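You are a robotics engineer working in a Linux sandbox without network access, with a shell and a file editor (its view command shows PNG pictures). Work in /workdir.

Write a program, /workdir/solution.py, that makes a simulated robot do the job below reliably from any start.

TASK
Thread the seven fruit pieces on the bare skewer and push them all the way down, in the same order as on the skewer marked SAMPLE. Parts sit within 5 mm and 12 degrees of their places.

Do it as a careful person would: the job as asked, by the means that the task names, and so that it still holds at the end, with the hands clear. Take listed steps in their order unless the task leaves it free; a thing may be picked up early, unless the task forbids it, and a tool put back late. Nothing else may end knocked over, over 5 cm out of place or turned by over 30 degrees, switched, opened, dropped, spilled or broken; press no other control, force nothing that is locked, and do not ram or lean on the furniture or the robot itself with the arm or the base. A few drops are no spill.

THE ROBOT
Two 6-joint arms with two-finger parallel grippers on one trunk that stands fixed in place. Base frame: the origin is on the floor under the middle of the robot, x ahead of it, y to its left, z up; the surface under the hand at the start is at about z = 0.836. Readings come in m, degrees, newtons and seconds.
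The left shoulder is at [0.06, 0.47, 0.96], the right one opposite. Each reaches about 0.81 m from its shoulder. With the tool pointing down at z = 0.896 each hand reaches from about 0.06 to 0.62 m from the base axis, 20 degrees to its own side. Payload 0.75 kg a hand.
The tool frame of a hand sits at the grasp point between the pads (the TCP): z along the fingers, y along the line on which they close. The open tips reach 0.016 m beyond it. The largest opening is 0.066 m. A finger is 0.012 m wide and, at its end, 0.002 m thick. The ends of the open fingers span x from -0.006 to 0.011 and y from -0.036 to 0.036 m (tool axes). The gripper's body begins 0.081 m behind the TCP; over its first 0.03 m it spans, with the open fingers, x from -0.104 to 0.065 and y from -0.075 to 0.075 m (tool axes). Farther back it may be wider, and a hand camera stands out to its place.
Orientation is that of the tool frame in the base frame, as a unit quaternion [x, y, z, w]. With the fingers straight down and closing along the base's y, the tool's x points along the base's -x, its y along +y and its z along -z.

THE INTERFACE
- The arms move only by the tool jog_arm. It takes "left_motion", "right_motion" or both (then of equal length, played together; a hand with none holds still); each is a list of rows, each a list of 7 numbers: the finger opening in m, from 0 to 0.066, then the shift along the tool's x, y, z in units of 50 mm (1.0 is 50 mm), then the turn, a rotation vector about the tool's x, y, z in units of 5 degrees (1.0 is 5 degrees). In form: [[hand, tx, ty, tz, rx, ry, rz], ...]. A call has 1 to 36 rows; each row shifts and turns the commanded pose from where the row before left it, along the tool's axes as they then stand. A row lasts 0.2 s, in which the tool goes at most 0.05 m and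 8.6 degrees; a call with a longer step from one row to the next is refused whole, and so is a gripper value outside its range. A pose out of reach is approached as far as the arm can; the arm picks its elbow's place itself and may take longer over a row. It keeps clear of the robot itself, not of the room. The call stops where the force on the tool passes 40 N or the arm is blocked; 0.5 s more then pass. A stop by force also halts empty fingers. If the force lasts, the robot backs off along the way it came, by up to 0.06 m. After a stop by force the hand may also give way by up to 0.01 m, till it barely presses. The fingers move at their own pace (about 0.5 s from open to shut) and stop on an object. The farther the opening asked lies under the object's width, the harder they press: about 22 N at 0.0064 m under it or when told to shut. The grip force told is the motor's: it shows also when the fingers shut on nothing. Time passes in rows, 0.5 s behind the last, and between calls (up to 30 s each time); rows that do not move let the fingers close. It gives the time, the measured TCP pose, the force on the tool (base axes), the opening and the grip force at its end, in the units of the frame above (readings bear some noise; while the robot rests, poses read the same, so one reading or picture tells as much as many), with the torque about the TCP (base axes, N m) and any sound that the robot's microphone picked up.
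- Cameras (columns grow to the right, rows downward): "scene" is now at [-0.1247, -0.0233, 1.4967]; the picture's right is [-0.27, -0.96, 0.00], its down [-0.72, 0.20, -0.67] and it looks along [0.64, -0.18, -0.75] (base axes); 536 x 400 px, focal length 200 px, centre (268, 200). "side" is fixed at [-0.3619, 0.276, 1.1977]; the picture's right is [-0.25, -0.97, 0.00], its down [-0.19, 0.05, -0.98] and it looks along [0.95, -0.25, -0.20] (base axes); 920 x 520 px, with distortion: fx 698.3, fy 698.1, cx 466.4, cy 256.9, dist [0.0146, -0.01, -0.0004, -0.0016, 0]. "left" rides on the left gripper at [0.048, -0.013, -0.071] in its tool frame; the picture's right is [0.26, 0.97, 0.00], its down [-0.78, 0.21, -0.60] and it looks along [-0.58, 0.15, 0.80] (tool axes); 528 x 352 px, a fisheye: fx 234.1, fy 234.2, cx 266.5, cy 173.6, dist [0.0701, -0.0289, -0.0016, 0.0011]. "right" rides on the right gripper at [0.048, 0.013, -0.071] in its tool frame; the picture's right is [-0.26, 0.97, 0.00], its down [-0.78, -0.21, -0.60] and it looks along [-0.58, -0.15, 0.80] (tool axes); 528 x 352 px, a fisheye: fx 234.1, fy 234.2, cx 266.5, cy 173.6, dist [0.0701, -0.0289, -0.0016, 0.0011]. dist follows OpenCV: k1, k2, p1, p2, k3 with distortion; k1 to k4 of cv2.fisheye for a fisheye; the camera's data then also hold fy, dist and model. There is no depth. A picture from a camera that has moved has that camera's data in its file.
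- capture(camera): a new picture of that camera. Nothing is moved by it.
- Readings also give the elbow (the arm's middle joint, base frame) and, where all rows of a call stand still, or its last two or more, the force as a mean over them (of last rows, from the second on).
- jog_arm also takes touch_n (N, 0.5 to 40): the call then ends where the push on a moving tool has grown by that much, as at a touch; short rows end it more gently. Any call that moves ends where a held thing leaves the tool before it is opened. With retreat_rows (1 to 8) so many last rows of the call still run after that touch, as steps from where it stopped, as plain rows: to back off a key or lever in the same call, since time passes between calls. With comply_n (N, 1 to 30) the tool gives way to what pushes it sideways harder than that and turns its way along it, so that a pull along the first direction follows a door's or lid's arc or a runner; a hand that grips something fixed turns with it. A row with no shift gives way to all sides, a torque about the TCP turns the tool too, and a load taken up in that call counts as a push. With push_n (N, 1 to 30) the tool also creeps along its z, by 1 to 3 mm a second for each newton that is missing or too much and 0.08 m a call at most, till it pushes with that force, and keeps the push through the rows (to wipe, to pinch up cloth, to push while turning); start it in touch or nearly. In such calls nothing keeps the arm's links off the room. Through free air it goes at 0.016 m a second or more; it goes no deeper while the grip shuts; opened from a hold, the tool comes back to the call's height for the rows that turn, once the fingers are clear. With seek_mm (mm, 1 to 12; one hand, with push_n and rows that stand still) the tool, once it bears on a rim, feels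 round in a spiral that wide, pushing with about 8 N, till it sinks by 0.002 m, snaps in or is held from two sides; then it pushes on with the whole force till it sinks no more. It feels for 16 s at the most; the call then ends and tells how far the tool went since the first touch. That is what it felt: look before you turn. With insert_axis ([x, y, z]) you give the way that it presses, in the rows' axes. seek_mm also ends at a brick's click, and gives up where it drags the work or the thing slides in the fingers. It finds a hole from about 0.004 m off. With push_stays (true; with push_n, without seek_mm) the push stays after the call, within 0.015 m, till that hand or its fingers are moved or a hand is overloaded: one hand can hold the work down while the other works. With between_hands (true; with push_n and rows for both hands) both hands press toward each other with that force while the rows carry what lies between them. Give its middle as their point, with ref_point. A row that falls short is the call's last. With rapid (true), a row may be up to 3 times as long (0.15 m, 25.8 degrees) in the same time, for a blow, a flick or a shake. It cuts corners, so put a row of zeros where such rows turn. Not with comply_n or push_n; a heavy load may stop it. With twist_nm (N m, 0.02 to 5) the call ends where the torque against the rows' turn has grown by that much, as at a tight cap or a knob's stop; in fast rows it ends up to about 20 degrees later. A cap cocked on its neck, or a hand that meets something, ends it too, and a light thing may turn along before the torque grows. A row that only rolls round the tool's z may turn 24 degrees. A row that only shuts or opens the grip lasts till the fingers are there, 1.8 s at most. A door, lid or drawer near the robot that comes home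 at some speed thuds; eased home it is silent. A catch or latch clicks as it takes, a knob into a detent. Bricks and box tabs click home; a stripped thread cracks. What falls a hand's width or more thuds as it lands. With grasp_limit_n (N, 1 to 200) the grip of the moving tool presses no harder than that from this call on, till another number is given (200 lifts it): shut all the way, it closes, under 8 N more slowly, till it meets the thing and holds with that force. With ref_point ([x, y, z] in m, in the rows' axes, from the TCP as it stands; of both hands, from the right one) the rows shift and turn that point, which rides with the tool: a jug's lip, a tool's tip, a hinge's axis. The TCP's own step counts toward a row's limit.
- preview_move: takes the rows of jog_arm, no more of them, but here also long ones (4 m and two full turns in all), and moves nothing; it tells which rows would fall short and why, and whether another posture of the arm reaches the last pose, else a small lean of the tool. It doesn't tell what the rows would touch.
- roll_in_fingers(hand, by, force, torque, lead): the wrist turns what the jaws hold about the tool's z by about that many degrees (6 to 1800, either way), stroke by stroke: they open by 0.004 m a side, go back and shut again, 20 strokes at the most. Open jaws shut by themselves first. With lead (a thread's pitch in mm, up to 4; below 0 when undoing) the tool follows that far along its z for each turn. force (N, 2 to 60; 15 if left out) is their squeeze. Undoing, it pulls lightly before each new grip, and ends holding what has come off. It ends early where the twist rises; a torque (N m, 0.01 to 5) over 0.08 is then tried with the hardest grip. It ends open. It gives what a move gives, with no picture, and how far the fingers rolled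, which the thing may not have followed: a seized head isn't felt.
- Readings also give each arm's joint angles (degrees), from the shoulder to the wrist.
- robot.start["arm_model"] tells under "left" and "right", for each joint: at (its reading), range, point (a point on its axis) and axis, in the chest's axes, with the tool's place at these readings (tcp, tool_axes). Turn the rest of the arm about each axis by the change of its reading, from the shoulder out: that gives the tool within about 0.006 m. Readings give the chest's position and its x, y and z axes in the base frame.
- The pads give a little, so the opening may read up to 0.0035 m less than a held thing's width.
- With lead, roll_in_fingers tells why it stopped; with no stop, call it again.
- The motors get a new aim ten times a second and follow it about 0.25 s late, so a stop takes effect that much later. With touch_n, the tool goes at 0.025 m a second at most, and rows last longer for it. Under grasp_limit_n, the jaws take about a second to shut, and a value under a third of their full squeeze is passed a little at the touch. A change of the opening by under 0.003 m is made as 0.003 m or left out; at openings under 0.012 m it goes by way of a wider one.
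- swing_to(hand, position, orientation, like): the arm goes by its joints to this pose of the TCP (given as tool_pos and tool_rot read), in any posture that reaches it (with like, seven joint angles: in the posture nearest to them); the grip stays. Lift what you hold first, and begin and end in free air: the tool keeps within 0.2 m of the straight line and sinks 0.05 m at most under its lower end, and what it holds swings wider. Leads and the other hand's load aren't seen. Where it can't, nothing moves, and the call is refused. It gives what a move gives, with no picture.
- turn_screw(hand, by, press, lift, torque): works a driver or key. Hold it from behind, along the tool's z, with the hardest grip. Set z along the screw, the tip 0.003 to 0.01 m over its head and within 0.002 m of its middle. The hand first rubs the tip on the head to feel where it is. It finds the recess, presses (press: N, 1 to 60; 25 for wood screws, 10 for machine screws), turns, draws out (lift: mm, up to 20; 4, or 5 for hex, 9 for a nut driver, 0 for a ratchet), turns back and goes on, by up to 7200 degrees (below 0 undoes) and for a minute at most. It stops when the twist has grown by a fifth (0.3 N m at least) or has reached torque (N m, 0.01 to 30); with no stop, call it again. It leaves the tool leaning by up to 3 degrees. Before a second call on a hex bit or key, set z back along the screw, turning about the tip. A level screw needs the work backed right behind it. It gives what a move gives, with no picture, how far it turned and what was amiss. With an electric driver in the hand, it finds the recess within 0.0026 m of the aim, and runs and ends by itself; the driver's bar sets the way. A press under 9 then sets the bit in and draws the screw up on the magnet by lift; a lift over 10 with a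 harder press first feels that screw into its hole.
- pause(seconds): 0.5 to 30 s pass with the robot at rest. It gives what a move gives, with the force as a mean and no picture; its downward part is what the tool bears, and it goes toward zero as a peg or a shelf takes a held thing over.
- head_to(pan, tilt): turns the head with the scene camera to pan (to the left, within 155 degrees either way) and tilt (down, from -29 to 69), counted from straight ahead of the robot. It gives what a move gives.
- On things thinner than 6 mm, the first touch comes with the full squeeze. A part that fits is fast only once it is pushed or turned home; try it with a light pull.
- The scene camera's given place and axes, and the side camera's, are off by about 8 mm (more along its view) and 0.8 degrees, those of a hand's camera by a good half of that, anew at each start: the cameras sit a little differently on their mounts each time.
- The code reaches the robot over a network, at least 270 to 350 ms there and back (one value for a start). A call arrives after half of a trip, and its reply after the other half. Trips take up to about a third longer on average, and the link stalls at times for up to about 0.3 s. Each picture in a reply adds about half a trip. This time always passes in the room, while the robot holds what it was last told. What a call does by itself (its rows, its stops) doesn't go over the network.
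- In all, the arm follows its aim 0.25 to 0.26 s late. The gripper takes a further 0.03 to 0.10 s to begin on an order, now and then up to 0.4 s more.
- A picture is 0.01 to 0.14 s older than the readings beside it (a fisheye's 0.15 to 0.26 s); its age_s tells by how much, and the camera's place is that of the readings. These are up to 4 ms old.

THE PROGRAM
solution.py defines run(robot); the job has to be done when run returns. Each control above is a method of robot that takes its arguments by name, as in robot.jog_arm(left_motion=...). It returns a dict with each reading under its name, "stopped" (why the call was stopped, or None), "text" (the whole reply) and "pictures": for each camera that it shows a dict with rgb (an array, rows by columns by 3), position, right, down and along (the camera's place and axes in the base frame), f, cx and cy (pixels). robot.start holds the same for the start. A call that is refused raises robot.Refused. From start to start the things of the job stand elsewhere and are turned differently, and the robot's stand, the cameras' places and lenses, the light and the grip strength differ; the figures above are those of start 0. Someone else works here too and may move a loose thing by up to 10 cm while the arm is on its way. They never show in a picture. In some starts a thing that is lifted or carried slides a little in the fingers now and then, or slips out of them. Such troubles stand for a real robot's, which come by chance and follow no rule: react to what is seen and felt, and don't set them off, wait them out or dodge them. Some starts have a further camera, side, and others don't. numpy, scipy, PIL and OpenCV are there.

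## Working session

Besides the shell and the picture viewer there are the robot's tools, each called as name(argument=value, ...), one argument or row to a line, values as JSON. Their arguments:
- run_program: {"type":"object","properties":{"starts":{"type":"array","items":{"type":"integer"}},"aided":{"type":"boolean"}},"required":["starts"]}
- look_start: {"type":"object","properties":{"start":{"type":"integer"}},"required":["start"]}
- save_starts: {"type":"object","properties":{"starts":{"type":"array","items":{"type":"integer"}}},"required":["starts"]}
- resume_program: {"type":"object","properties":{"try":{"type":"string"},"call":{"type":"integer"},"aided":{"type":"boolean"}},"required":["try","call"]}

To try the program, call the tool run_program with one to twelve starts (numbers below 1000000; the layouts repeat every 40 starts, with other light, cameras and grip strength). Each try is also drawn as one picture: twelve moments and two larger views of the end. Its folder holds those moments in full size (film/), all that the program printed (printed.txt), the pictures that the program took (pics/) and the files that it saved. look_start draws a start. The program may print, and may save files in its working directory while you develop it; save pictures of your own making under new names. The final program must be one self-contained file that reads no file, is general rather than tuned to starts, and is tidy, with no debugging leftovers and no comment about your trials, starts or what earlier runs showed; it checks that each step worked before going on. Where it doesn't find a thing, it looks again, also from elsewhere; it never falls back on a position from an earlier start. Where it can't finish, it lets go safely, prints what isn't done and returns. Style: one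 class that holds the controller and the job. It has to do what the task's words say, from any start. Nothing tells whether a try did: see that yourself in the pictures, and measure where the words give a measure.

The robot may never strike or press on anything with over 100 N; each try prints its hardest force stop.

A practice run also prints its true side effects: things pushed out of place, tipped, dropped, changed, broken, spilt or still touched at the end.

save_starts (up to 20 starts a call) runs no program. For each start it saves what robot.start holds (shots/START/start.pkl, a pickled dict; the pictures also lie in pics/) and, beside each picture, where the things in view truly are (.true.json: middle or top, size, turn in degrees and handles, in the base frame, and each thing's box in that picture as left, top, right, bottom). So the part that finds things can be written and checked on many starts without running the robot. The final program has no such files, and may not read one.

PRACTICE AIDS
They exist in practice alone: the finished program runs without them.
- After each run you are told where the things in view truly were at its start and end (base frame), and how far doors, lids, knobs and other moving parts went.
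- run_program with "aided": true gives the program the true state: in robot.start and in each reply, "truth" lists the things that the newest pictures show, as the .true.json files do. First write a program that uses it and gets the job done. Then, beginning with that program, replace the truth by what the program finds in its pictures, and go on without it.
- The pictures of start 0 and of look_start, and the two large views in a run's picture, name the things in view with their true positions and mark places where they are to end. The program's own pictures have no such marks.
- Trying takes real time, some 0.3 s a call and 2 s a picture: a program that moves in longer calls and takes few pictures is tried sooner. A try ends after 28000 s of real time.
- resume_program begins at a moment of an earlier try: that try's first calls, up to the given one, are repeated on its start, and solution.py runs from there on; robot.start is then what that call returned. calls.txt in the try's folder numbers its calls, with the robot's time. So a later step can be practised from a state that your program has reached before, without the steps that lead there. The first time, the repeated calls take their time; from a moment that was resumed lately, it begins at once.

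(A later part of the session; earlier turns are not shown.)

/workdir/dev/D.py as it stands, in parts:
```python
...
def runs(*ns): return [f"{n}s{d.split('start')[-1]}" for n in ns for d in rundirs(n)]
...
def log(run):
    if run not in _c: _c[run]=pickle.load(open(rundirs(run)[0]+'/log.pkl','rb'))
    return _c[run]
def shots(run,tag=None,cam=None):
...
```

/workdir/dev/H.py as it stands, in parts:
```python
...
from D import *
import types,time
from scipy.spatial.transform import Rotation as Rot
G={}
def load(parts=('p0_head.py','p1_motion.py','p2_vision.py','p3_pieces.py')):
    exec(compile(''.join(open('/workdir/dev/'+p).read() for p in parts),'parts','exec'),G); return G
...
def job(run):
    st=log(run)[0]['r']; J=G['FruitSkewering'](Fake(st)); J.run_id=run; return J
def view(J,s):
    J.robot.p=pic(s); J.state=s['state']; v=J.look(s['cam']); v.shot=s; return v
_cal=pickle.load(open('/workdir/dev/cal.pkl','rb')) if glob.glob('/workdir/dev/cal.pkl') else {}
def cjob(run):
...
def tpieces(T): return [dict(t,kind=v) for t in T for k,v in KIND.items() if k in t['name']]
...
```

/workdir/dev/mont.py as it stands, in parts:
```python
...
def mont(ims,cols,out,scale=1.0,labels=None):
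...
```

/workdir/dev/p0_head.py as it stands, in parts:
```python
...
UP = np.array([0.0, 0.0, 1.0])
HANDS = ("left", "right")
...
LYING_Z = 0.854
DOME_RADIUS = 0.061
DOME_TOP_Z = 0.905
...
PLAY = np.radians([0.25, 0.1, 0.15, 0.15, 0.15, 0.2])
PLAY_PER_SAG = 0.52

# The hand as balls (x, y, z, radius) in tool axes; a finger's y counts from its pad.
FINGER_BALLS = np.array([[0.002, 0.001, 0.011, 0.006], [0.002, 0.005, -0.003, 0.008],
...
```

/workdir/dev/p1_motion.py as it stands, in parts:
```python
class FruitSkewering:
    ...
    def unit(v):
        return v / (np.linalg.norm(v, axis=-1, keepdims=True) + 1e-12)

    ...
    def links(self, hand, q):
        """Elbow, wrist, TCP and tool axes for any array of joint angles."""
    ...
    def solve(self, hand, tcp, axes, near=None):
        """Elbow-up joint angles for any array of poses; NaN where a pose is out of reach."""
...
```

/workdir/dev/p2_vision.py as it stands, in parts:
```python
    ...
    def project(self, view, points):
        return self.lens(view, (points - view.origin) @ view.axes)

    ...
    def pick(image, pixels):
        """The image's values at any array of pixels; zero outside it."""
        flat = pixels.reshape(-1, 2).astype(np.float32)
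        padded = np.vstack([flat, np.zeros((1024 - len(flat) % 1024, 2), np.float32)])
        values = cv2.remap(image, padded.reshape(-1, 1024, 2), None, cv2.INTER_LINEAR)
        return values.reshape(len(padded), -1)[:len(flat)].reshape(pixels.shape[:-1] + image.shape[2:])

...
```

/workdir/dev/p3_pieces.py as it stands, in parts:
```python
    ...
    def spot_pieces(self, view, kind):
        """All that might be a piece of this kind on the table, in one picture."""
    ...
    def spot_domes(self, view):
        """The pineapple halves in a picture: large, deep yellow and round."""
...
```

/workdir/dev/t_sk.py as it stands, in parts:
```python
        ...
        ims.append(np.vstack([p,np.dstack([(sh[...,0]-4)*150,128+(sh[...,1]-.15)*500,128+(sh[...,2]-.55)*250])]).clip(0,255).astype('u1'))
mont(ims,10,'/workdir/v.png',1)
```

run_program(
  starts=[5,18,19,25,32,38,7,29],
  aided=true,
)

```text
start 5: the program ran to its end; ended at 83 s after 40 calls; force stops 0; side effects: none; picture: runs/018_start5/film.png
truly, at the start (base frame, m): pineapple half with the bare skewer middle [0.44, -0.13, 0.955], turned -90.0 degrees; pineapple wedge middle [0.325, -0.025, 0.852], turned 137.0 degrees; watermelon cube middle [0.402, 0.211, 0.85], turned 95.0 degrees; banana slice middle [0.439, -0.007, 0.858], turned 122.0 degrees; pineapple wedge middle [0.346, -0.123, 0.85], turned 80.0 degrees; honeydew cube middle [0.377, 0.047, 0.858], turned 149.0 degrees; watermelon cube middle [0.46, 0.168, 0.858], turned -6.0 degrees; pineapple wedge middle [0.317, 0.184, 0.85], turned -141.0 degrees; sample fruit skewer middle [0.418, -0.334, 0.955], turned -93.0 degrees; small white fruit board middle [0.43, 0.075, 0.844], turned -90.0 degrees; measuring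 jug middle [0.645, -0.115, 0.913], turned -110.0 degrees; kitchen scale tare button middle [0.574, -0.365, 0.859], slid to -0.0 (shut 0.0, open 0.002); ice lolly mould middle [0.617, 0.155, 0.888], turned -90.0 degrees; lolly stick middle [0.624, -0.002, 0.844], turned -89.0 degrees; ice lolly mould middle [0.617, 0.215, 0.888], turned -90.0 degrees; lolly stick middle [0.627, 0.013, 0.844], turned -91.0 degrees
truly, at the end (base frame, m): pineapple half with the bare skewer middle [0.44, -0.13, 0.955], turned -90.0 degrees; pineapple wedge middle [0.325, -0.025, 0.852], turned 137.0 degrees; watermelon cube middle [0.402, 0.211, 0.85], turned 95.0 degrees; banana slice middle [0.439, -0.007, 0.858], turned 122.0 degrees; pineapple wedge middle [0.346, -0.123, 0.85], turned 80.0 degrees; honeydew cube middle [0.377, 0.047, 0.858], turned 149.0 degrees; watermelon cube middle [0.46, 0.168, 0.858], turned -6.0 degrees; pineapple wedge middle [0.317, 0.184, 0.85], turned -141.0 degrees; small white fruit board middle [0.43, 0.075, 0.844], turned -90.0 degrees; sample fruit skewer middle [0.418, -0.334, 0.955], turned -93.0 degrees; measuring jug middle [0.645, -0.115, 0.913], turned -110.0 degrees; lolly stick middle [0.624, -0.002, 0.844], turned -89.0 degrees; lolly stick middle [0.627, 0.013, 0.844], turned -91.0 degrees; lolly stick middle [0.624, 0.027, 0.844], turned -89.0 degrees; lolly stick middle [0.623, 0.042, 0.844], turned -91.0 degrees; small dish middle [0.625, 0.035, 0.845], turned -90.0 degrees
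truly, parts that move: kitchen scale tare button slides from 0 (shut) to 2 (open) mm: -0 at the start, -0 to -0 on the way, -0 at the end; dial turns from 0 (shut) to 355 (open) degrees: 0 at the start, 0 to 0 on the way, 0 at the end
True [ 0.   -0.02 -0.01]
board [-0.009 -0.001] 0.99 domes [-0.007 -0.001] [-0.006  0.   ]

start 18: the program ran to its end; ended at 85 s after 40 calls; force stops 0; side effects: none; picture: runs/018_start18/film.png
truly, at the start (base frame, m): pineapple half with the bare skewer middle [0.54, -0.03, 0.955], turned -90.0 degrees; pineapple wedge middle [0.502, 0.324, 0.85], turned -121.0 degrees; watermelon cube middle [0.436, 0.238, 0.857], turned 166.0 degrees; banana slice middle [0.57, 0.311, 0.85], turned -49.0 degrees; pineapple wedge middle [0.414, 0.107, 0.85], turned 103.0 degrees; honeydew cube middle [0.477, 0.081, 0.858], turned 130.0 degrees; watermelon cube middle [0.622, 0.295, 0.85], turned 171.0 degrees; pineapple wedge middle [0.578, 0.172, 0.858], turned -118.0 degrees; sample fruit skewer middle [0.539, -0.227, 0.955], turned -90.0 degrees; small white fruit board middle [0.53, 0.175, 0.844], turned -90.0 degrees
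truly, at the end (base frame, m): pineapple half with the bare skewer middle [0.54, -0.03, 0.955], turned -90.0 degrees; pineapple wedge middle [0.502, 0.324, 0.85], turned -121.0 degrees; watermelon cube middle [0.436, 0.238, 0.857], turned 166.0 degrees; banana slice middle [0.57, 0.311, 0.85], turned -49.0 degrees; pineapple wedge middle [0.414, 0.107, 0.85], turned 103.0 degrees; honeydew cube middle [0.477, 0.081, 0.858], turned 130.0 degrees; watermelon cube middle [0.622, 0.295, 0.85], turned 171.0 degrees; pineapple wedge middle [0.578, 0.172, 0.858], turned -118.0 degrees; small white fruit board middle [0.53, 0.175, 0.844], turned -90.0 degrees; measuring jug middle [0.745, -0.015, 0.913], turned -110.0 degrees; sample fruit skewer middle [0.539, -0.227, 0.955], turned -90.0 degrees; lolly stick middle [0.724, 0.098, 0.844], turned -89.0 degrees; lolly stick middle [0.727, 0.113, 0.844], turned -91.0 degrees; lolly stick middle [0.724, 0.127, 0.844], turned -89.0 degrees; lolly stick middle [0.724, 0.142, 0.844], turned -91.0 degrees; small dish middle [0.725, 0.135, 0.845], turned -90.0 degrees
truly, parts that move: dial turns from 0 (shut) to 355 (open) degrees: 0 at the start, 0 to 0 on the way, 0 at the end; kitchen scale tare button slides from 0 (shut) to 2 (open) mm: -0 at the start, -0 to -0 on the way, -0 at the end
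True [ 0.   -0.01  0.06]
board [-0.013 -0.029] 0.67 domes [-0.009 -0.016] [ 0.002 -0.014]

start 19: the program ran to its end; ended at 89 s after 40 calls; force stops 0; side effects: none; picture: runs/018_start19/film.png
truly, at the start (base frame, m): pineapple half with the bare skewer middle [0.44, -0.13, 0.955], turned -90.0 degrees; pineapple wedge middle [0.323, 0.166, 0.852], turned -126.0 degrees; watermelon cube middle [0.427, 0.216, 0.85], turned 1.0 degrees; banana slice middle [0.397, 0.153, 0.858], turned -170.0 degrees; pineapple wedge middle [0.359, 0.217, 0.85], turned 173.0 degrees; honeydew cube middle [0.323, 0.101, 0.854], turned -35.0 degrees; watermelon cube middle [0.546, 0.025, 0.852], turned 61.0 degrees; pineapple wedge middle [0.366, 0.03, 0.858], turned -20.0 degrees; sample fruit skewer middle [0.388, -0.281, 0.955], turned -88.0 degrees; small white fruit board middle [0.43, 0.075, 0.844], turned -90.0 degrees; ice lolly mould middle [0.617, 0.155, 0.888], turned -90.0 degrees; measuring jug middle [0.645, -0.115, 0.913], turned -110.0 degrees; ice lolly mould middle [0.617, 0.215, 0.888], turned -90.0 degrees; ice lolly mould middle [0.617, 0.275, 0.888], turned -90.0 degrees; lolly stick middle [0.624, -0.002, 0.844], turned -89.0 degrees; lolly stick middle [0.627, 0.013, 0.844], turned -91.0 degrees
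truly, at the end (base frame, m): pineapple half with the bare skewer middle [0.44, -0.13, 0.955], turned -90.0 degrees; pineapple wedge middle [0.323, 0.166, 0.852], turned -126.0 degrees; watermelon cube middle [0.427, 0.216, 0.85], turned 1.0 degrees; banana slice middle [0.397, 0.153, 0.858], turned -170.0 degrees; pineapple wedge middle [0.359, 0.217, 0.85], turned 173.0 degrees; honeydew cube middle [0.323, 0.101, 0.854], turned -35.0 degrees; watermelon cube middle [0.546, 0.025, 0.852], turned 61.0 degrees; pineapple wedge middle [0.366, 0.03, 0.858], turned -20.0 degrees; small white fruit board middle [0.43, 0.075, 0.844], turned -90.0 degrees; sample fruit skewer middle [0.388, -0.281, 0.955], turned -88.0 degrees; measuring jug middle [0.645, -0.115, 0.913], turned -110.0 degrees; lolly stick middle [0.624, -0.002, 0.844], turned -89.0 degrees; lolly stick middle [0.627, 0.013, 0.844], turned -91.0 degrees; lolly stick middle [0.624, 0.028, 0.844], turned -89.0 degrees; lolly stick middle [0.623, 0.042, 0.844], turned -91.0 degrees; small dish middle [0.625, 0.035, 0.845], turned -90.0 degrees
truly, parts that move: kitchen scale tare button slides from 0 (shut) to 2 (open) mm: -0 at the start, -0 to -0 on the way, -0 at the end; dial turns from 0 (shut) to 355 (open) degrees: 0 at the start, 0 to 0 on the way, 0 at the end
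True [ 0.   -0.04  0.  ]
board [-0.005 -0.005] 0.92 domes [-0.009 -0.005] [-0.015 -0.006]

start 25: the program ran to its end; ended at 84 s after 40 calls; force stops 0; side effects: none; picture: runs/018_start25/film.png
truly, at the start (base frame, m): pineapple half with the bare skewer middle [0.49, -0.08, 0.955], turned -90.0 degrees; pineapple wedge middle [0.592, 0.23, 0.85], turned -164.0 degrees; watermelon cube middle [0.484, 0.112, 0.858], turned -33.0 degrees; banana slice middle [0.424, 0.041, 0.858], turned -11.0 degrees; pineapple wedge middle [0.402, 0.206, 0.858], turned 170.0 degrees; honeydew cube middle [0.541, 0.052, 0.858], turned -145.0 degrees; watermelon cube middle [0.365, -0.013, 0.848], turned -18.0 degrees; pineapple wedge middle [0.587, 0.078, 0.851], turned 94.0 degrees; small white fruit board middle [0.48, 0.125, 0.844], turned -90.0 degrees; sample fruit skewer middle [0.48, -0.286, 0.955], turned -92.0 degrees; ice lolly mould middle [0.667, 0.205, 0.888], turned -90.0 degrees; ice lolly mould middle [0.667, 0.265, 0.888], turned -90.0 degrees; ice lolly mould middle [0.667, 0.325, 0.888], turned -90.0 degrees
truly, at the end (base frame, m): pineapple half with the bare skewer middle [0.49, -0.08, 0.955], turned -90.0 degrees; pineapple wedge middle [0.592, 0.23, 0.85], turned -164.0 degrees; watermelon cube middle [0.484, 0.112, 0.858], turned -33.0 degrees; banana slice middle [0.424, 0.041, 0.858], turned -11.0 degrees; pineapple wedge middle [0.402, 0.206, 0.858], turned 170.0 degrees; honeydew cube middle [0.541, 0.052, 0.858], turned -145.0 degrees; watermelon cube middle [0.365, -0.013, 0.848], turned -18.0 degrees; pineapple wedge middle [0.587, 0.078, 0.851], turned 94.0 degrees; small white fruit board middle [0.48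, 0.125, 0.844], turned -90.0 degrees; measuring jug middle [0.695, -0.065, 0.913], turned -110.0 degrees; lolly stick middle [0.674, 0.048, 0.844], turned -89.0 degrees; lolly stick middle [0.677, 0.063, 0.844], turned -91.0 degrees; lolly stick middle [0.674, 0.077, 0.844], turned -89.0 degrees; lolly stick middle [0.674, 0.092, 0.844], turned -91.0 degrees; small dish middle [0.675, 0.085, 0.845], turned -90.0 degrees; sample fruit skewer middle [0.48, -0.286, 0.955], turned -92.0 degrees
truly, parts that move: kitchen scale tare button slides from 0 (shut) to 2 (open) mm: -0 at the start, -0 to -0 on the way, -0 at the end; dial turns from 0 (shut) to 355 (open) degrees: 0 at the start, 0 to 0 on the way, 0 at the end
True [0.   0.03 0.08]
board [-0.01  -0.014] 0.85 domes [-0.003 -0.007] [ 0.014 -0.004]

start 32: the program ran to its end; ended at 84 s after 40 calls; force stops 0; side effects: none; picture: runs/018_start32/film.png
truly, at the start (base frame, m): pineapple half with the bare skewer middle [0.461, -0.081, 0.955], turned -88.0 degrees; pineapple wedge middle [0.542, 0.126, 0.847], turned 88.0 degrees; watermelon cube middle [0.386, 0.233, 0.855], turned -21.0 degrees; banana slice middle [0.42, 0.044, 0.858], turned -69.0 degrees; pineapple wedge middle [0.53, 0.019, 0.851], turned -175.0 degrees; honeydew cube middle [0.38, 0.125, 0.858], turned 9.0 degrees; watermelon cube middle [0.372, 0.281, 0.85], turned 18.0 degrees; pineapple wedge middle [0.535, 0.244, 0.85], turned -132.0 degrees; small white fruit board middle [0.43, 0.125, 0.844], turned -90.0 degrees; ice lolly mould middle [0.617, 0.205, 0.888], turned -90.0 degrees; ice lolly mould middle [0.617, 0.265, 0.888], turned -90.0 degrees; ice lolly mould middle [0.617, 0.325, 0.888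], turned -90.0 degrees; sample fruit skewer middle [0.443, -0.282, 0.955], turned -91.0 degrees; lolly mould stand middle [0.64, 0.265, 0.863], turned -90.0 degrees; ice lolly mould middle [0.663, 0.205, 0.888], turned -90.0 degrees; ice lolly mould middle [0.663, 0.265, 0.888], turned -90.0 degrees
truly, at the end (base frame, m): pineapple half with the bare skewer middle [0.461, -0.081, 0.955], turned -88.0 degrees; pineapple wedge middle [0.542, 0.126, 0.847], turned 88.0 degrees; watermelon cube middle [0.386, 0.233, 0.855], turned -21.0 degrees; banana slice middle [0.42, 0.044, 0.858], turned -69.0 degrees; pineapple wedge middle [0.53, 0.019, 0.851], turned -175.0 degrees; honeydew cube middle [0.38, 0.125, 0.858], turned 9.0 degrees; watermelon cube middle [0.372, 0.281, 0.85], turned 18.0 degrees; pineapple wedge middle [0.535, 0.244, 0.85], turned -132.0 degrees; small white fruit board middle [0.43, 0.125, 0.844], turned -90.0 degrees; measuring jug middle [0.645, -0.065, 0.913], turned -110.0 degrees; lolly stick middle [0.624, 0.048, 0.844], turned -89.0 degrees; lolly stick middle [0.627, 0.063, 0.844], turned -91.0 degrees; lolly stick middle [0.624, 0.078, 0.844], turned -89.0 degrees; lolly stick middle [0.624, 0.092, 0.844], turned -91.0 degrees; small dish middle [0.625, 0.085, 0.845], turned -90.0 degrees; sample fruit skewer middle [0.443, -0.282, 0.955], turned -91.0 degrees
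truly, parts that move: kitchen scale tare button slides from 0 (shut) to 2 (open) mm: -0 at the start, -0 to -0 on the way, -0 at the end; dial turns from 0 (shut) to 355 (open) degrees: 0 at the start, 0 to 0 on the way, 0 at the end; blender speed dial turns from 0 (shut) to 120 (open) degrees: 0 at the start, 0 to 0 on the way, 0 at the end
True [ 0.   -0.02  0.  ]
board [-0.011 -0.019] 0.64 domes [ 0.013 -0.012] [ 0.045 -0.001]

start 38: the program ran to its end; ended at 89 s after 40 calls; force stops 0; side effects: none; picture: runs/018_start38/film.png
truly, at the start (base frame, m): pineapple half with the bare skewer middle [0.456, -0.168, 0.955], turned -90.0 degrees; pineapple wedge middle [0.375, 0.074, 0.858], turned 94.0 degrees; watermelon cube middle [0.366, -0.083, 0.853], turned -90.0 degrees; banana slice middle [0.339, -0.127, 0.847], turned -11.0 degrees; pineapple wedge middle [0.458, -0.03, 0.858], turned 55.0 degrees; honeydew cube middle [0.474, 0.12, 0.858], turned 144.0 degrees; watermelon cube middle [0.415, 0.135, 0.854], turned 92.0 degrees; pineapple wedge middle [0.543, 0.026, 0.847], turned 92.0 degrees; sample fruit skewer middle [0.398, -0.332, 0.955], turned -90.0 degrees; small white fruit board middle [0.43, 0.025, 0.844], turned -90.0 degrees; measuring jug middle [0.645, -0.165, 0.913], turned -110.0 degrees; ice lolly mould middle [0.617, 0.105, 0.888], turned -90.0 degrees; lolly stick middle [0.624, -0.052, 0.844], turned -89.0 degrees; ice lolly mould middle [0.617, 0.165, 0.888], turned -90.0 degrees; lolly stick middle [0.627, -0.037, 0.844], turned -91.0 degrees; lolly stick middle [0.624, -0.022, 0.844], turned -89.0 degrees
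truly, at the end (base frame, m): pineapple half with the bare skewer middle [0.456, -0.168, 0.955], turned -90.0 degrees; pineapple wedge middle [0.375, 0.074, 0.858], turned 94.0 degrees; watermelon cube middle [0.366, -0.083, 0.853], turned -90.0 degrees; banana slice middle [0.339, -0.127, 0.847], turned -11.0 degrees; pineapple wedge middle [0.458, -0.03, 0.858], turned 55.0 degrees; honeydew cube middle [0.474, 0.12, 0.858], turned 144.0 degrees; watermelon cube middle [0.415, 0.135, 0.854], turned 92.0 degrees; pineapple wedge middle [0.543, 0.026, 0.847], turned 92.0 degrees; small white fruit board middle [0.43, 0.025, 0.844], turned -90.0 degrees; sample fruit skewer middle [0.398, -0.332, 0.955], turned -90.0 degrees; measuring jug middle [0.645, -0.165, 0.913], turned -110.0 degrees; ice lolly mould middle [0.617, 0.105, 0.888], turned -90.0 degrees; lolly stick middle [0.624, -0.052, 0.844], turned -89.0 degrees; lolly stick middle [0.624, -0.022, 0.844], turned -89.0 degrees; lolly stick middle [0.623, -0.008, 0.844], turned -91.0 degrees; lolly stick middle [0.627, -0.037, 0.844], turned -91.0 degrees
truly, parts that move: kitchen scale tare button slides from 0 (shut) to 2 (open) mm: -0 at the start, -0 to -0 on the way, -0 at the end; dial turns from 0 (shut) to 355 (open) degrees: 0 at the start, 0 to 0 on the way, 0 at the end
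True [ 0.   -0.02 -0.04]
board [0.003 0.029] 0.81 domes [-0.003  0.024] [-0.003  0.027]

start 7: the program ran to its end; ended at 84 s after 40 calls; force stops 0; side effects: none; picture: runs/018_start7/film.png
truly, at the start (base frame, m): pineapple half with the bare skewer middle [0.44, -0.03, 0.955], turned -90.0 degrees; pineapple wedge middle [0.405, 0.063, 0.854], turned -86.0 degrees; watermelon cube middle [0.426, 0.173, 0.858], turned 123.0 degrees; banana slice middle [0.322, 0.218, 0.852], turned -85.0 degrees; pineapple wedge middle [0.34, 0.059, 0.85], turned -47.0 degrees; honeydew cube middle [0.498, 0.328, 0.85], turned -118.0 degrees; watermelon cube middle [0.459, 0.099, 0.858], turned 35.0 degrees; pineapple wedge middle [0.342, 0.319, 0.85], turned -51.0 degrees; small white fruit board middle [0.43, 0.175, 0.844], turned -90.0 degrees; sample fruit skewer middle [0.439, -0.221, 0.955], turned -90.0 degrees; ice lolly mould middle [0.617, 0.255, 0.888], turned -90.0 degrees; ice lolly mould middle [0.617, 0.315, 0.888], turned -90.0 degrees; lolly stick middle [0.625, 0.172, 0.844], turned -90.0 degrees; lolly stick middle [0.624, 0.142, 0.844], turned -91.0 degrees; lolly stick middle [0.627, 0.157, 0.844], turned -89.0 degrees; lolly stick middle [0.624, 0.127, 0.844], turned -89.0 degrees
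truly, at the end (base frame, m): pineapple half with the bare skewer middle [0.44, -0.03, 0.955], turned -90.0 degrees; pineapple wedge middle [0.405, 0.063, 0.854], turned -86.0 degrees; watermelon cube middle [0.426, 0.173, 0.858], turned 123.0 degrees; banana slice middle [0.322, 0.218, 0.852], turned -85.0 degrees; pineapple wedge middle [0.34, 0.059, 0.85], turned -47.0 degrees; honeydew cube middle [0.498, 0.328, 0.85], turned -118.0 degrees; watermelon cube middle [0.459, 0.099, 0.858], turned 35.0 degrees; pineapple wedge middle [0.342, 0.319, 0.85], turned -51.0 degrees; small white fruit board middle [0.43, 0.175, 0.844], turned -90.0 degrees; measuring jug middle [0.645, -0.015, 0.913], turned -110.0 degrees; lolly stick middle [0.624, 0.098, 0.844], turned -89.0 degrees; lolly stick middle [0.627, 0.113, 0.844], turned -91.0 degrees; lolly stick middle [0.624, 0.127, 0.844], turned -89.0 degrees; sample fruit skewer middle [0.439, -0.221, 0.955], turned -90.0 degrees; lolly stick middle [0.624, 0.142, 0.844], turned -91.0 degrees; small dish middle [0.625, 0.135, 0.845], turned -90.0 degrees
truly, parts that move: kitchen scale tare button slides from 0 (shut) to 2 (open) mm: -0 at the start, -0 to -0 on the way, -0 at the end; dial turns from 0 (shut) to 355 (open) degrees: 0 at the start, 0 to 0 on the way, 0 at the end
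True [ 0.   -0.02  0.03]
board [-0.009  0.013] 0.75 domes [-0.002  0.013] [-0.001  0.011]

start 29: the program ran to its end; ended at 80 s after 40 calls; force stops 0; side effects: none; picture: runs/018_start29/film.png
truly, at the start (base frame, m): pineapple half with the bare skewer middle [0.47, -0.129, 0.955], turned -90.0 degrees; pineapple wedge middle [0.571, -0.016, 0.858], turned -10.0 degrees; watermelon cube middle [0.523, 0.157, 0.858], turned 164.0 degrees; banana slice middle [0.42, 0.05, 0.858], turned 127.0 degrees; pineapple wedge middle [0.588, 0.041, 0.854], turned 164.0 degrees; honeydew cube middle [0.376, -0.049, 0.85], turned 73.0 degrees; watermelon cube middle [0.389, 0.154, 0.858], turned 162.0 degrees; pineapple wedge middle [0.478, 0.216, 0.85], turned -27.0 degrees; small white fruit board middle [0.48, 0.075, 0.844], turned -90.0 degrees; sample fruit skewer middle [0.469, -0.286, 0.955], turned -91.0 degrees; ice lolly mould middle [0.667, 0.155, 0.888], turned -90.0 degrees; ice lolly mould middle [0.667, 0.215, 0.888], turned -90.0 degrees; ice lolly mould middle [0.667, 0.275, 0.888], turned -90.0 degrees
truly, at the end (base frame, m): pineapple half with the bare skewer middle [0.47, -0.129, 0.955], turned -90.0 degrees; pineapple wedge middle [0.571, -0.016, 0.858], turned -10.0 degrees; watermelon cube middle [0.523, 0.157, 0.858], turned 164.0 degrees; banana slice middle [0.42, 0.05, 0.858], turned 127.0 degrees; pineapple wedge middle [0.588, 0.041, 0.854], turned 164.0 degrees; honeydew cube middle [0.376, -0.049, 0.85], turned 73.0 degrees; watermelon cube middle [0.389, 0.154, 0.858], turned 162.0 degrees; pineapple wedge middle [0.478, 0.216, 0.85], turned -27.0 degrees; small white fruit board middle [0.48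, 0.075, 0.844], turned -90.0 degrees; measuring jug middle [0.695, -0.115, 0.913], turned -110.0 degrees; sample fruit skewer middle [0.469, -0.286, 0.955], turned -91.0 degrees; lolly stick middle [0.674, -0.002, 0.844], turned -89.0 degrees; lolly stick middle [0.677, 0.013, 0.844], turned -91.0 degrees; lolly stick middle [0.674, 0.027, 0.844], turned -89.0 degrees; lolly stick middle [0.673, 0.042, 0.844], turned -91.0 degrees; small dish middle [0.675, 0.035, 0.845], turned -90.0 degrees
truly, parts that move: kitchen scale tare button slides from 0 (shut) to 2 (open) mm: -0 at the start, -0 to -0 on the way, -0 at the end; dial turns from 0 (shut) to 355 (open) degrees: 0 at the start, 0 to 0 on the way, 0 at the end; blender speed dial turns from 0 (shut) to 120 (open) degrees: 0 at the start, 0 to 0 on the way, 0 at the end
True [0.   0.02 0.12]
board [-0.003 -0.001] 0.52 domes [ 0.01 -0.  ] [0.028 0.006]
```

```bash
cd /workdir/dev && rm -f cal.pkl && cat > p4_survey.py <<'E'

    # ------------------------------------------------------------------ the survey

    def note_sighting(self, view, kind, centre, quality):
        """Keeps the direction in which a thing was seen, in tool axes."""
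        height = DOME_TOP_Z - DOME_RADIUS if kind == "dome" else LYING_Z
        self.sightings.append(Record(hand=view.hand, reading=view.reading, kind=kind, height=height, quality=quality,
                                     ray=(centre - view.origin) @ view.tool))

    def sighted_places(self, offsets):
        """Where the sightings meet the table's level, and how far that shifts with the level."""
        places, slopes = np.zeros((2, len(self.sightings), 2))
        for hand, offset in zip(HANDS, offsets):
            own = [i for i, seen in enumerate(self.sightings) if seen.hand == hand]
            if own:
                readings, rays, heights = [np.array([getattr(self.sightings[i], name) for i in own])
                                           for name in ("reading", "ray", "height")]
                tcp, tool = self.links(hand, readings + offset)[2:]
                eyes, rays = tcp + tool @ self.arm[hand].eye, np.einsum("pij,pj->pi", tool, rays)
                slopes[own] = rays[:, :2] / rays[:, 2:]
                places[own] = eyes[:, :2] + slopes[own] * (heights - eyes[:, 2])[:, None]
        return places, slopes

    def align_arms(self, tolerances):
        """Finds the errors of the joint readings, so that all sightings of a thing agree."""
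        kinds = np.array([seen.kind for seen in self.sightings])
        readings = np.array([seen.reading for seen in self.sightings])
        first, second = np.nonzero(np.triu((kinds[:, None] == kinds) & (readings[:, None] != readings).any(2)))
        trust = np.where(kinds[first] == "dome", 0.4, 1.0)

        def misses(offsets):
            places, slopes = self.sighted_places(offsets.reshape(2, 6))
            apart, skew = places[first] - places[second], slopes[first] - slopes[second]
            rise = (apart * skew).sum(1) / (np.square(skew).sum(1) + 0.1)
            return np.c_[apart - rise[:, None] * skew, 0.32 * rise] * trust[:, None]

        offsets = np.concatenate([self.arm[hand].offset for hand in HANDS])
        prior = 0.003 / np.tile(READING_ERRORS, 2)
        for tolerance in np.repeat(tolerances, 4):
            miss = misses(offsets)
            weight = 1 / (1 + np.square(miss / tolerance).sum(1, keepdims=True))
            slope = np.array([((misses(offsets + step) - miss) * weight).ravel() for step in 1e-4 * np.eye(12)]) / 1e-4
            stiffness = prior ** 2 * max(1, tolerance / 0.004)
            offsets = offsets - np.linalg.solve(slope @ slope.T + np.diag(stiffness),
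                                                slope @ (miss * weight).ravel() + stiffness * offsets)
        for hand, offset in zip(HANDS, offsets.reshape(2, 6)):
            arm = self.arm[hand]
            arm.goal, arm.offset = arm.goal + offset - arm.offset, offset
E
python3 - <<'E'
s=open('p0_head.py').read()
s=s.replace("PLAY_PER_SAG = 0.52\n","PLAY_PER_SAG = 0.52\nREADING_ERRORS = np.radians([1.2, 1.2, 1.2, 3.0, 2.0, 3.0])\n")
open('p0_head.py','w').write(s)
s=open('H.py').read()
s=s.replace("'p3_pieces.py')","'p3_pieces.py','p4_survey.py')").replace("[:4]","[:7]")
s=s.replace("J.run_id=run; return J","J.run_id=run\n    for a in J.arm.values(): a.goal=np.zeros(6)\n    return J")
s+='''
R_=types.SimpleNamespace
def truth0(r): return log(r)[0]['r']['truth']
def tr(r,n): return np.array([t for t in truth0(r) if n in t['name']][0]['centre'])
def pmap(f,L):
    import multiprocessing as mp
    with mp.Pool(2) as p: return p.map(f,L,1)
np.set_printoptions(precision=3,suppress=True,linewidth=200)
'''
s=s.replace("import types,time","import types,time\ncv2.setNumThreads(1)")
open('H.py','w').write("import os; os.environ['OMP_NUM_THREADS']=os.environ['OPENBLAS_NUM_THREADS']='1'\n"+s)
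E
cat > t_s1.py <<'E'
from H import *
for r in runs(18): J=cjob(r); print(r,J.arm['left'].tint,J.arm['right'].tint)
def f(r):
    J=cjob(r); J.skewer=R_(xy=tr(r,'bare')[:2]); J.sample=R_(xy=tr(r,'sample')[:2]); t0=time.time()
    for s in shots(r):
        v=view(J,s)
        for d in J.spot_domes(v): J.note_sighting(v,'dome',np.r_[d.xy,.844],d.quality); J.sightings[-1].tag=s['tag']
        for k in ('watermelon','honeydew','pineapple'):
            for p in J.spot_pieces(v,k): J.note_sighting(v,k,p.centre,p.quality); J.sightings[-1].tag=s['tag']
    print(r,time.time()-t0,len(J.sightings)); return J.sightings
pickle.dump(dict(zip(runs(18),pmap(f,runs(18)))),open('s1.pkl','wb'))
E
time python3 t_s1.py
cat > t_s2.py <<'E'
from H import *
from scipy.optimize import least_squares
A=pickle.load(open('s1.pkl','rb')); OFF={}
for r,S in A.items():
    J=cjob(r); J.sightings=[s for s in S if s.quality>(.3 if s.kind=='dome' else .75)]; T=tpieces(truth0(r))+[dict(kind='dome',centre=np.r_[tr(r,n)[:2],.844]) for n in('bare','sample')]
    def errs(off):
        P,sl=J.sighted_places(off); return np.array([min((P[i]+sl[i]*(t['centre'][2]-s.height)-t['centre'][:2] for t in T if t['kind']==s.kind),key=np.linalg.norm) for i,s in enumerate(J.sightings)])
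    e0=errs(np.zeros((2,6))); J.align_arms([.03,.02,.012,.007,.004,.003]); off=np.array([J.arm[h].offset for h in('left','right')]); e=errs(off); d=np.array([s.kind=='dome' for s in J.sightings])
    w=np.where(d,.3,1)[:,None]; o=least_squares(lambda x:np.r_[(errs(x.reshape(2,6))*w).ravel()*1000,x*20],off.ravel(),loss='cauchy',f_scale=1.5,x_scale=.01).x.reshape(2,6); OFF[r]=o
    n=lambda e:np.percentile(np.linalg.norm(e,axis=1)*1000,[50,80]).round(1)
    print(r,(~d).sum(),d.sum(),'raw',n(e0[~d]),'cal',n(e[~d]),'domes',n(e[d]),'oracle',n(errs(o)[~d]),n(errs(o)[d]),'diff',np.degrees(off-o).round(1).ravel())
pickle.dump(OFF,open('off.pkl','wb'))
E
python3 t_s2.py
```

```text
18s18 [ 0.    -0.015 -0.015] [ 0.    -0.005  0.065]
18s19 [0.    0.035 0.065] [ 0.    -0.035  0.005]
18s25 [ 0.    -0.005  0.035] [0.    0.035 0.075]
18s29 [ 0.    -0.005  0.045] [0.    0.025 0.055]
18s32 [0.    0.005 0.005] [ 0.    -0.025  0.005]
18s38 [ 0.    -0.025  0.025] [ 0.    -0.025 -0.035]
18s5 [0.    0.015 0.065] [ 0.    -0.015 -0.005]
18s7 [0.    0.005 0.005] [ 0.    -0.025  0.035]
18s19 14.152752876281738 223
18s25 15.68572473526001 241
18s38 12.969463109970093 202
18s5 15.181195735931396 227
18s18 14.155447721481323 216
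18s29 14.873035430908203 224
18s32 14.112902402877808 203
18s7 15.669312000274658 222
18s18 75 23 raw [ 20.8 203.2] cal [  5.3 192.3] domes [ 9.2 15.8] oracle [  2.2 191.8] [ 4.7 14.2] diff [ 0.6  0.1 -0.  -0.1 -0.   0.2 -0.   0.5 -0.4 -0.3 -0.3 -0.3]
18s19 50 24 raw [16.1 30.1] cal [ 3.7 18. ] domes [3.7 7.9] oracle [ 1.4 17.4] [ 4.2 10.3] diff [-0.4 -0.4  0.4  0.1 -0.2 -0.4  0.2 -0.2  0.3 -0.  -0.  -0. ]
18s25 84 26 raw [10.6 19.3] cal [7.4 9.4] domes [ 9.2 20.3] oracle [1.5 3. ] [10.4 17.5] diff [-0.5 -0.2  0.8 -0.1 -0.6 -0.2  0.3  0.1  0.4  0.1  0.2  0.7]
18s29 69 23 raw [14.9 34.3] cal [6.7 8.7] domes [10.4 18.6] oracle [1.2 3.9] [ 9.5 17.6] diff [-0.5  0.3 -0.   0.  -0.2 -0.1  0.4 -0.1  0.4 -0.2  0.3  0.9]
18s32 38 13 raw [ 12.2 187.1] cal [  7.3 180.9] domes [ 9.7 13.3] oracle [  1.8 187. ] [5.7 7.2] diff [-0.9 -0.4  0.2  0.1  0.1  0.1 -0.3 -0.9  1.4  0.7 -0.4  0.4]
18s38 42 19 raw [ 20.6 116.7] cal [  9.1 126.9] domes [11.5 13.3] oracle [  1.8 130.1] [ 4.5 10.6] diff [-0.8  0.3 -0.1  0.1  0.2 -0.3  0.3 -1.   1.2  0.4  0.2  1. ]
18s5 68 26 raw [15.2 34.2] cal [ 7.  17.2] domes [ 8.1 13.7] oracle [ 1.5 12.6] [ 4.  13.7] diff [-0.4  0.4 -0.5  0.1 -0.1  0.3 -0.4 -0.6  0.9  0.  -0.1  0.2]
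18s7 59 18 raw [14.9 28.8] cal [10.2 16.8] domes [10.6 13.1] oracle [2. 5.] [3.9 6.2] diff [-0.8  0.5 -0.4  0.   0.1  0.2 -0.2 -0.4  1.   0.5  0.2  0.6]
real	1m2.489s
user	1m59.073s
sys	0m0.655s
```

```bash
cd /workdir/dev && cat >> H.py <<'E'
def ojob(r):
    J=cjob(r); o=pickle.load(open('/workdir/dev/off.pkl','rb'))[r]
    J.arm['left'].offset,J.arm['right'].offset=o; return J
def patch(J,v,c,half,size,img=None):
    uv=J.project(v,np.array(c)); r=half/np.linalg.norm(c-v.origin)*234; k=size/2/r; M=np.array([[-k,0,size/2+k*uv[0]],[0,-k,size/2+k*uv[1]]])
    return cv2.warpAffine(v.rgb if img is None else img,M,(size,size),flags=cv2.INTER_CUBIC).clip(0,255).astype('u1'),M
E
cat > t_b.py <<'E'
from H import *
ims=[];lab=[];D=[]
for r in runs(18):
    J=ojob(r); b=[t for t in tpieces(truth0(r)) if t['kind']=='banana'][0]; c=np.array(b['centre']); row=[]
    for s in shots(r):
        v=view(J,s)
        if J.pick(v.free,J.project(v,c))>.9 and np.linalg.norm(c-v.origin)<.42: row.append((np.linalg.norm(c-v.origin),patch(J,v,c,.032,96)[0],s['cam'][0]))
        for n in('bare',):
            k=np.r_[tr(r,n)[:2],.844]
            if r in('18s25','18s29') and J.pick(v.free,J.project(v,k))>.9:
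                im,M=patch(J,v,k,.085,192); a=np.linspace(0,6.29,40); 
                for z,rad in((.84,.061),(.86,.0589),(.88,.0492),(.9,.024)):
                    q=J.project(v,np.c_[k[0]+rad*np.cos(a),k[1]+rad*np.sin(a),a*0+z])@M[:,:2].T+M[:,2]
                    for p in q: cv2.circle(im,tuple(p.round().astype(int)),1,(0,0,255),-1)
                D.append(im)
    row.sort(key=lambda a:a[0]); row=(row+[(0,np.zeros((96,96,3),'u1'),'')]*8)[:8]; ims+=[a[1] for a in row]; lab+=[f"{a[2]}{a[0]:.2f}" for a in row]
mont(ims,16,'/tmp/a.png',1,lab); mont(D[::max(1,len(D)//8)][:8],8,'/tmp/b.png'); cv2.imwrite('/workdir/v.png',np.vstack([cv2.imread('/tmp/a.png'),cv2.imread('/tmp/b.png')]))
E
python3 t_b.py
```

```text
(no output)
```

View /workdir/v.png

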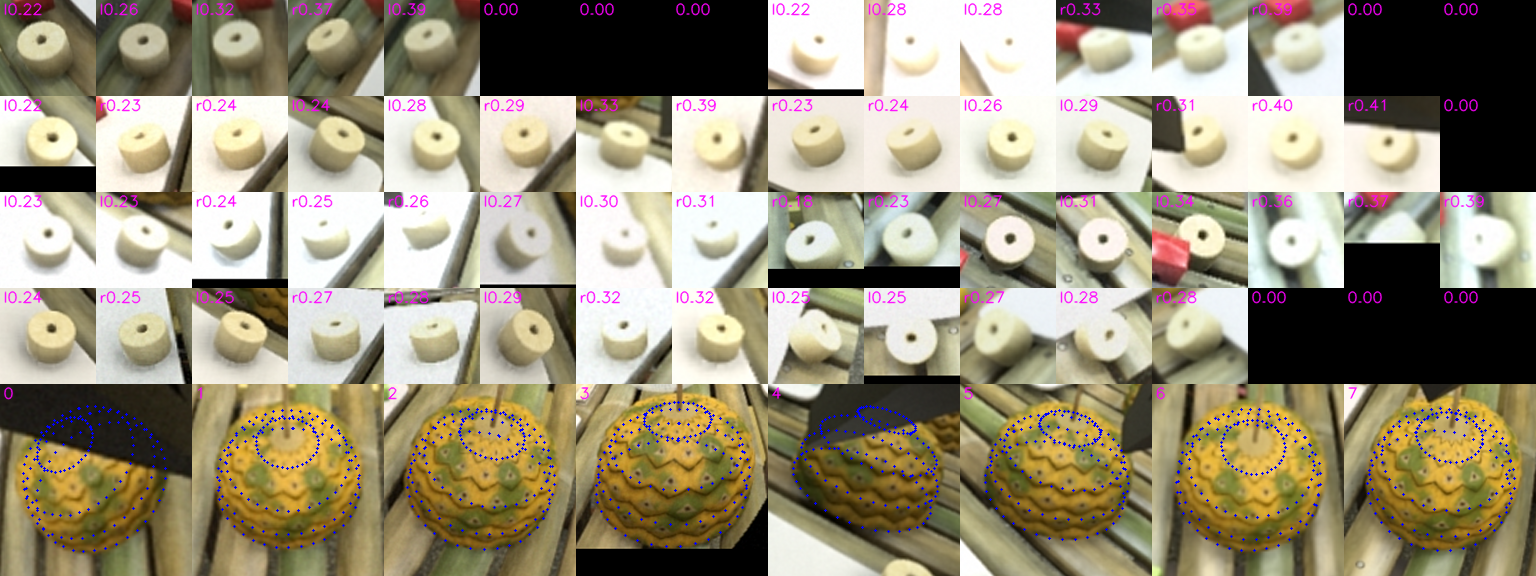

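```bash
cd /workdir/dev && cat > t_d.py <<'E'
from H import *
from scipy.optimize import minimize
V=[]
for r in runs(18):
    J=ojob(r)
    for s in shots(r):
        v=view(J,s); rind=np.clip((v.shades[...,2]-.5)/.3,0,1)*(np.abs(v.shades[...,1]-.1)<.35); L=cv2.GaussianBlur(np.dstack([rind,v.free]).astype('f4'),(0,0),1.)
        k=np.r_[tr(r,'bare')[:2],0]
        if J.pick(v.free,J.project(v,k+[0,0,.87]))>.9: V.append((J,v,L,k))
turn=np.linspace(0,2*np.pi,36,endpoint=False)[:,None]; UP=np.array([0,0,1.]); Z=np.array([.842,.855,.868,.880,.890,.898,.905])
def sc(R,Z=Z):
    t=0
    for J,v,L,k in V:
        ah=J.unit(k+[0,0,.87]-v.origin); ac=J.unit(np.cross(ah,UP)); d=np.cos(turn)*ac+np.sin(turn)*np.cross(ac,ah)+.2*(-ah)
        i=(np.hypot(d[:,:1],d[:,1:2])*R+d[:,2:]*Z).argmax(1); p=k+np.c_[J.unit(d[:,:2])*R[i,None],Z[i]]
        a,b=[J.pick(L,J.project(v,p+e*d)) for e in(-.003,.003)]; t+=(a[:,1]*b[:,1]*(a[:,0]-b[:,0])).mean()
    return t/len(V)
R=np.array([.06,.061,.06,.055,.048,.038,.02]); print(len(V),sc(R))
for it in range(3):
    for j in range(7):
        c=[R[j]+d for d in(-.004,-.002,-.001,0,.001,.002,.004)]; R[j]=max(c,key=lambda x:sc(np.r_[R[:j],x,R[j+1:]])-1e-3*abs(x-R[j]))
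    print(R,sc(R))
E
python3 t_d.py
```

```text
97 0.50096136
[0.062 0.061 0.058 0.056 0.049 0.042 0.024] 0.5592387
[0.062 0.061 0.059 0.056 0.049 0.041 0.024] 0.56162155
[0.062 0.06  0.059 0.056 0.048 0.041 0.024] 0.5618076
```

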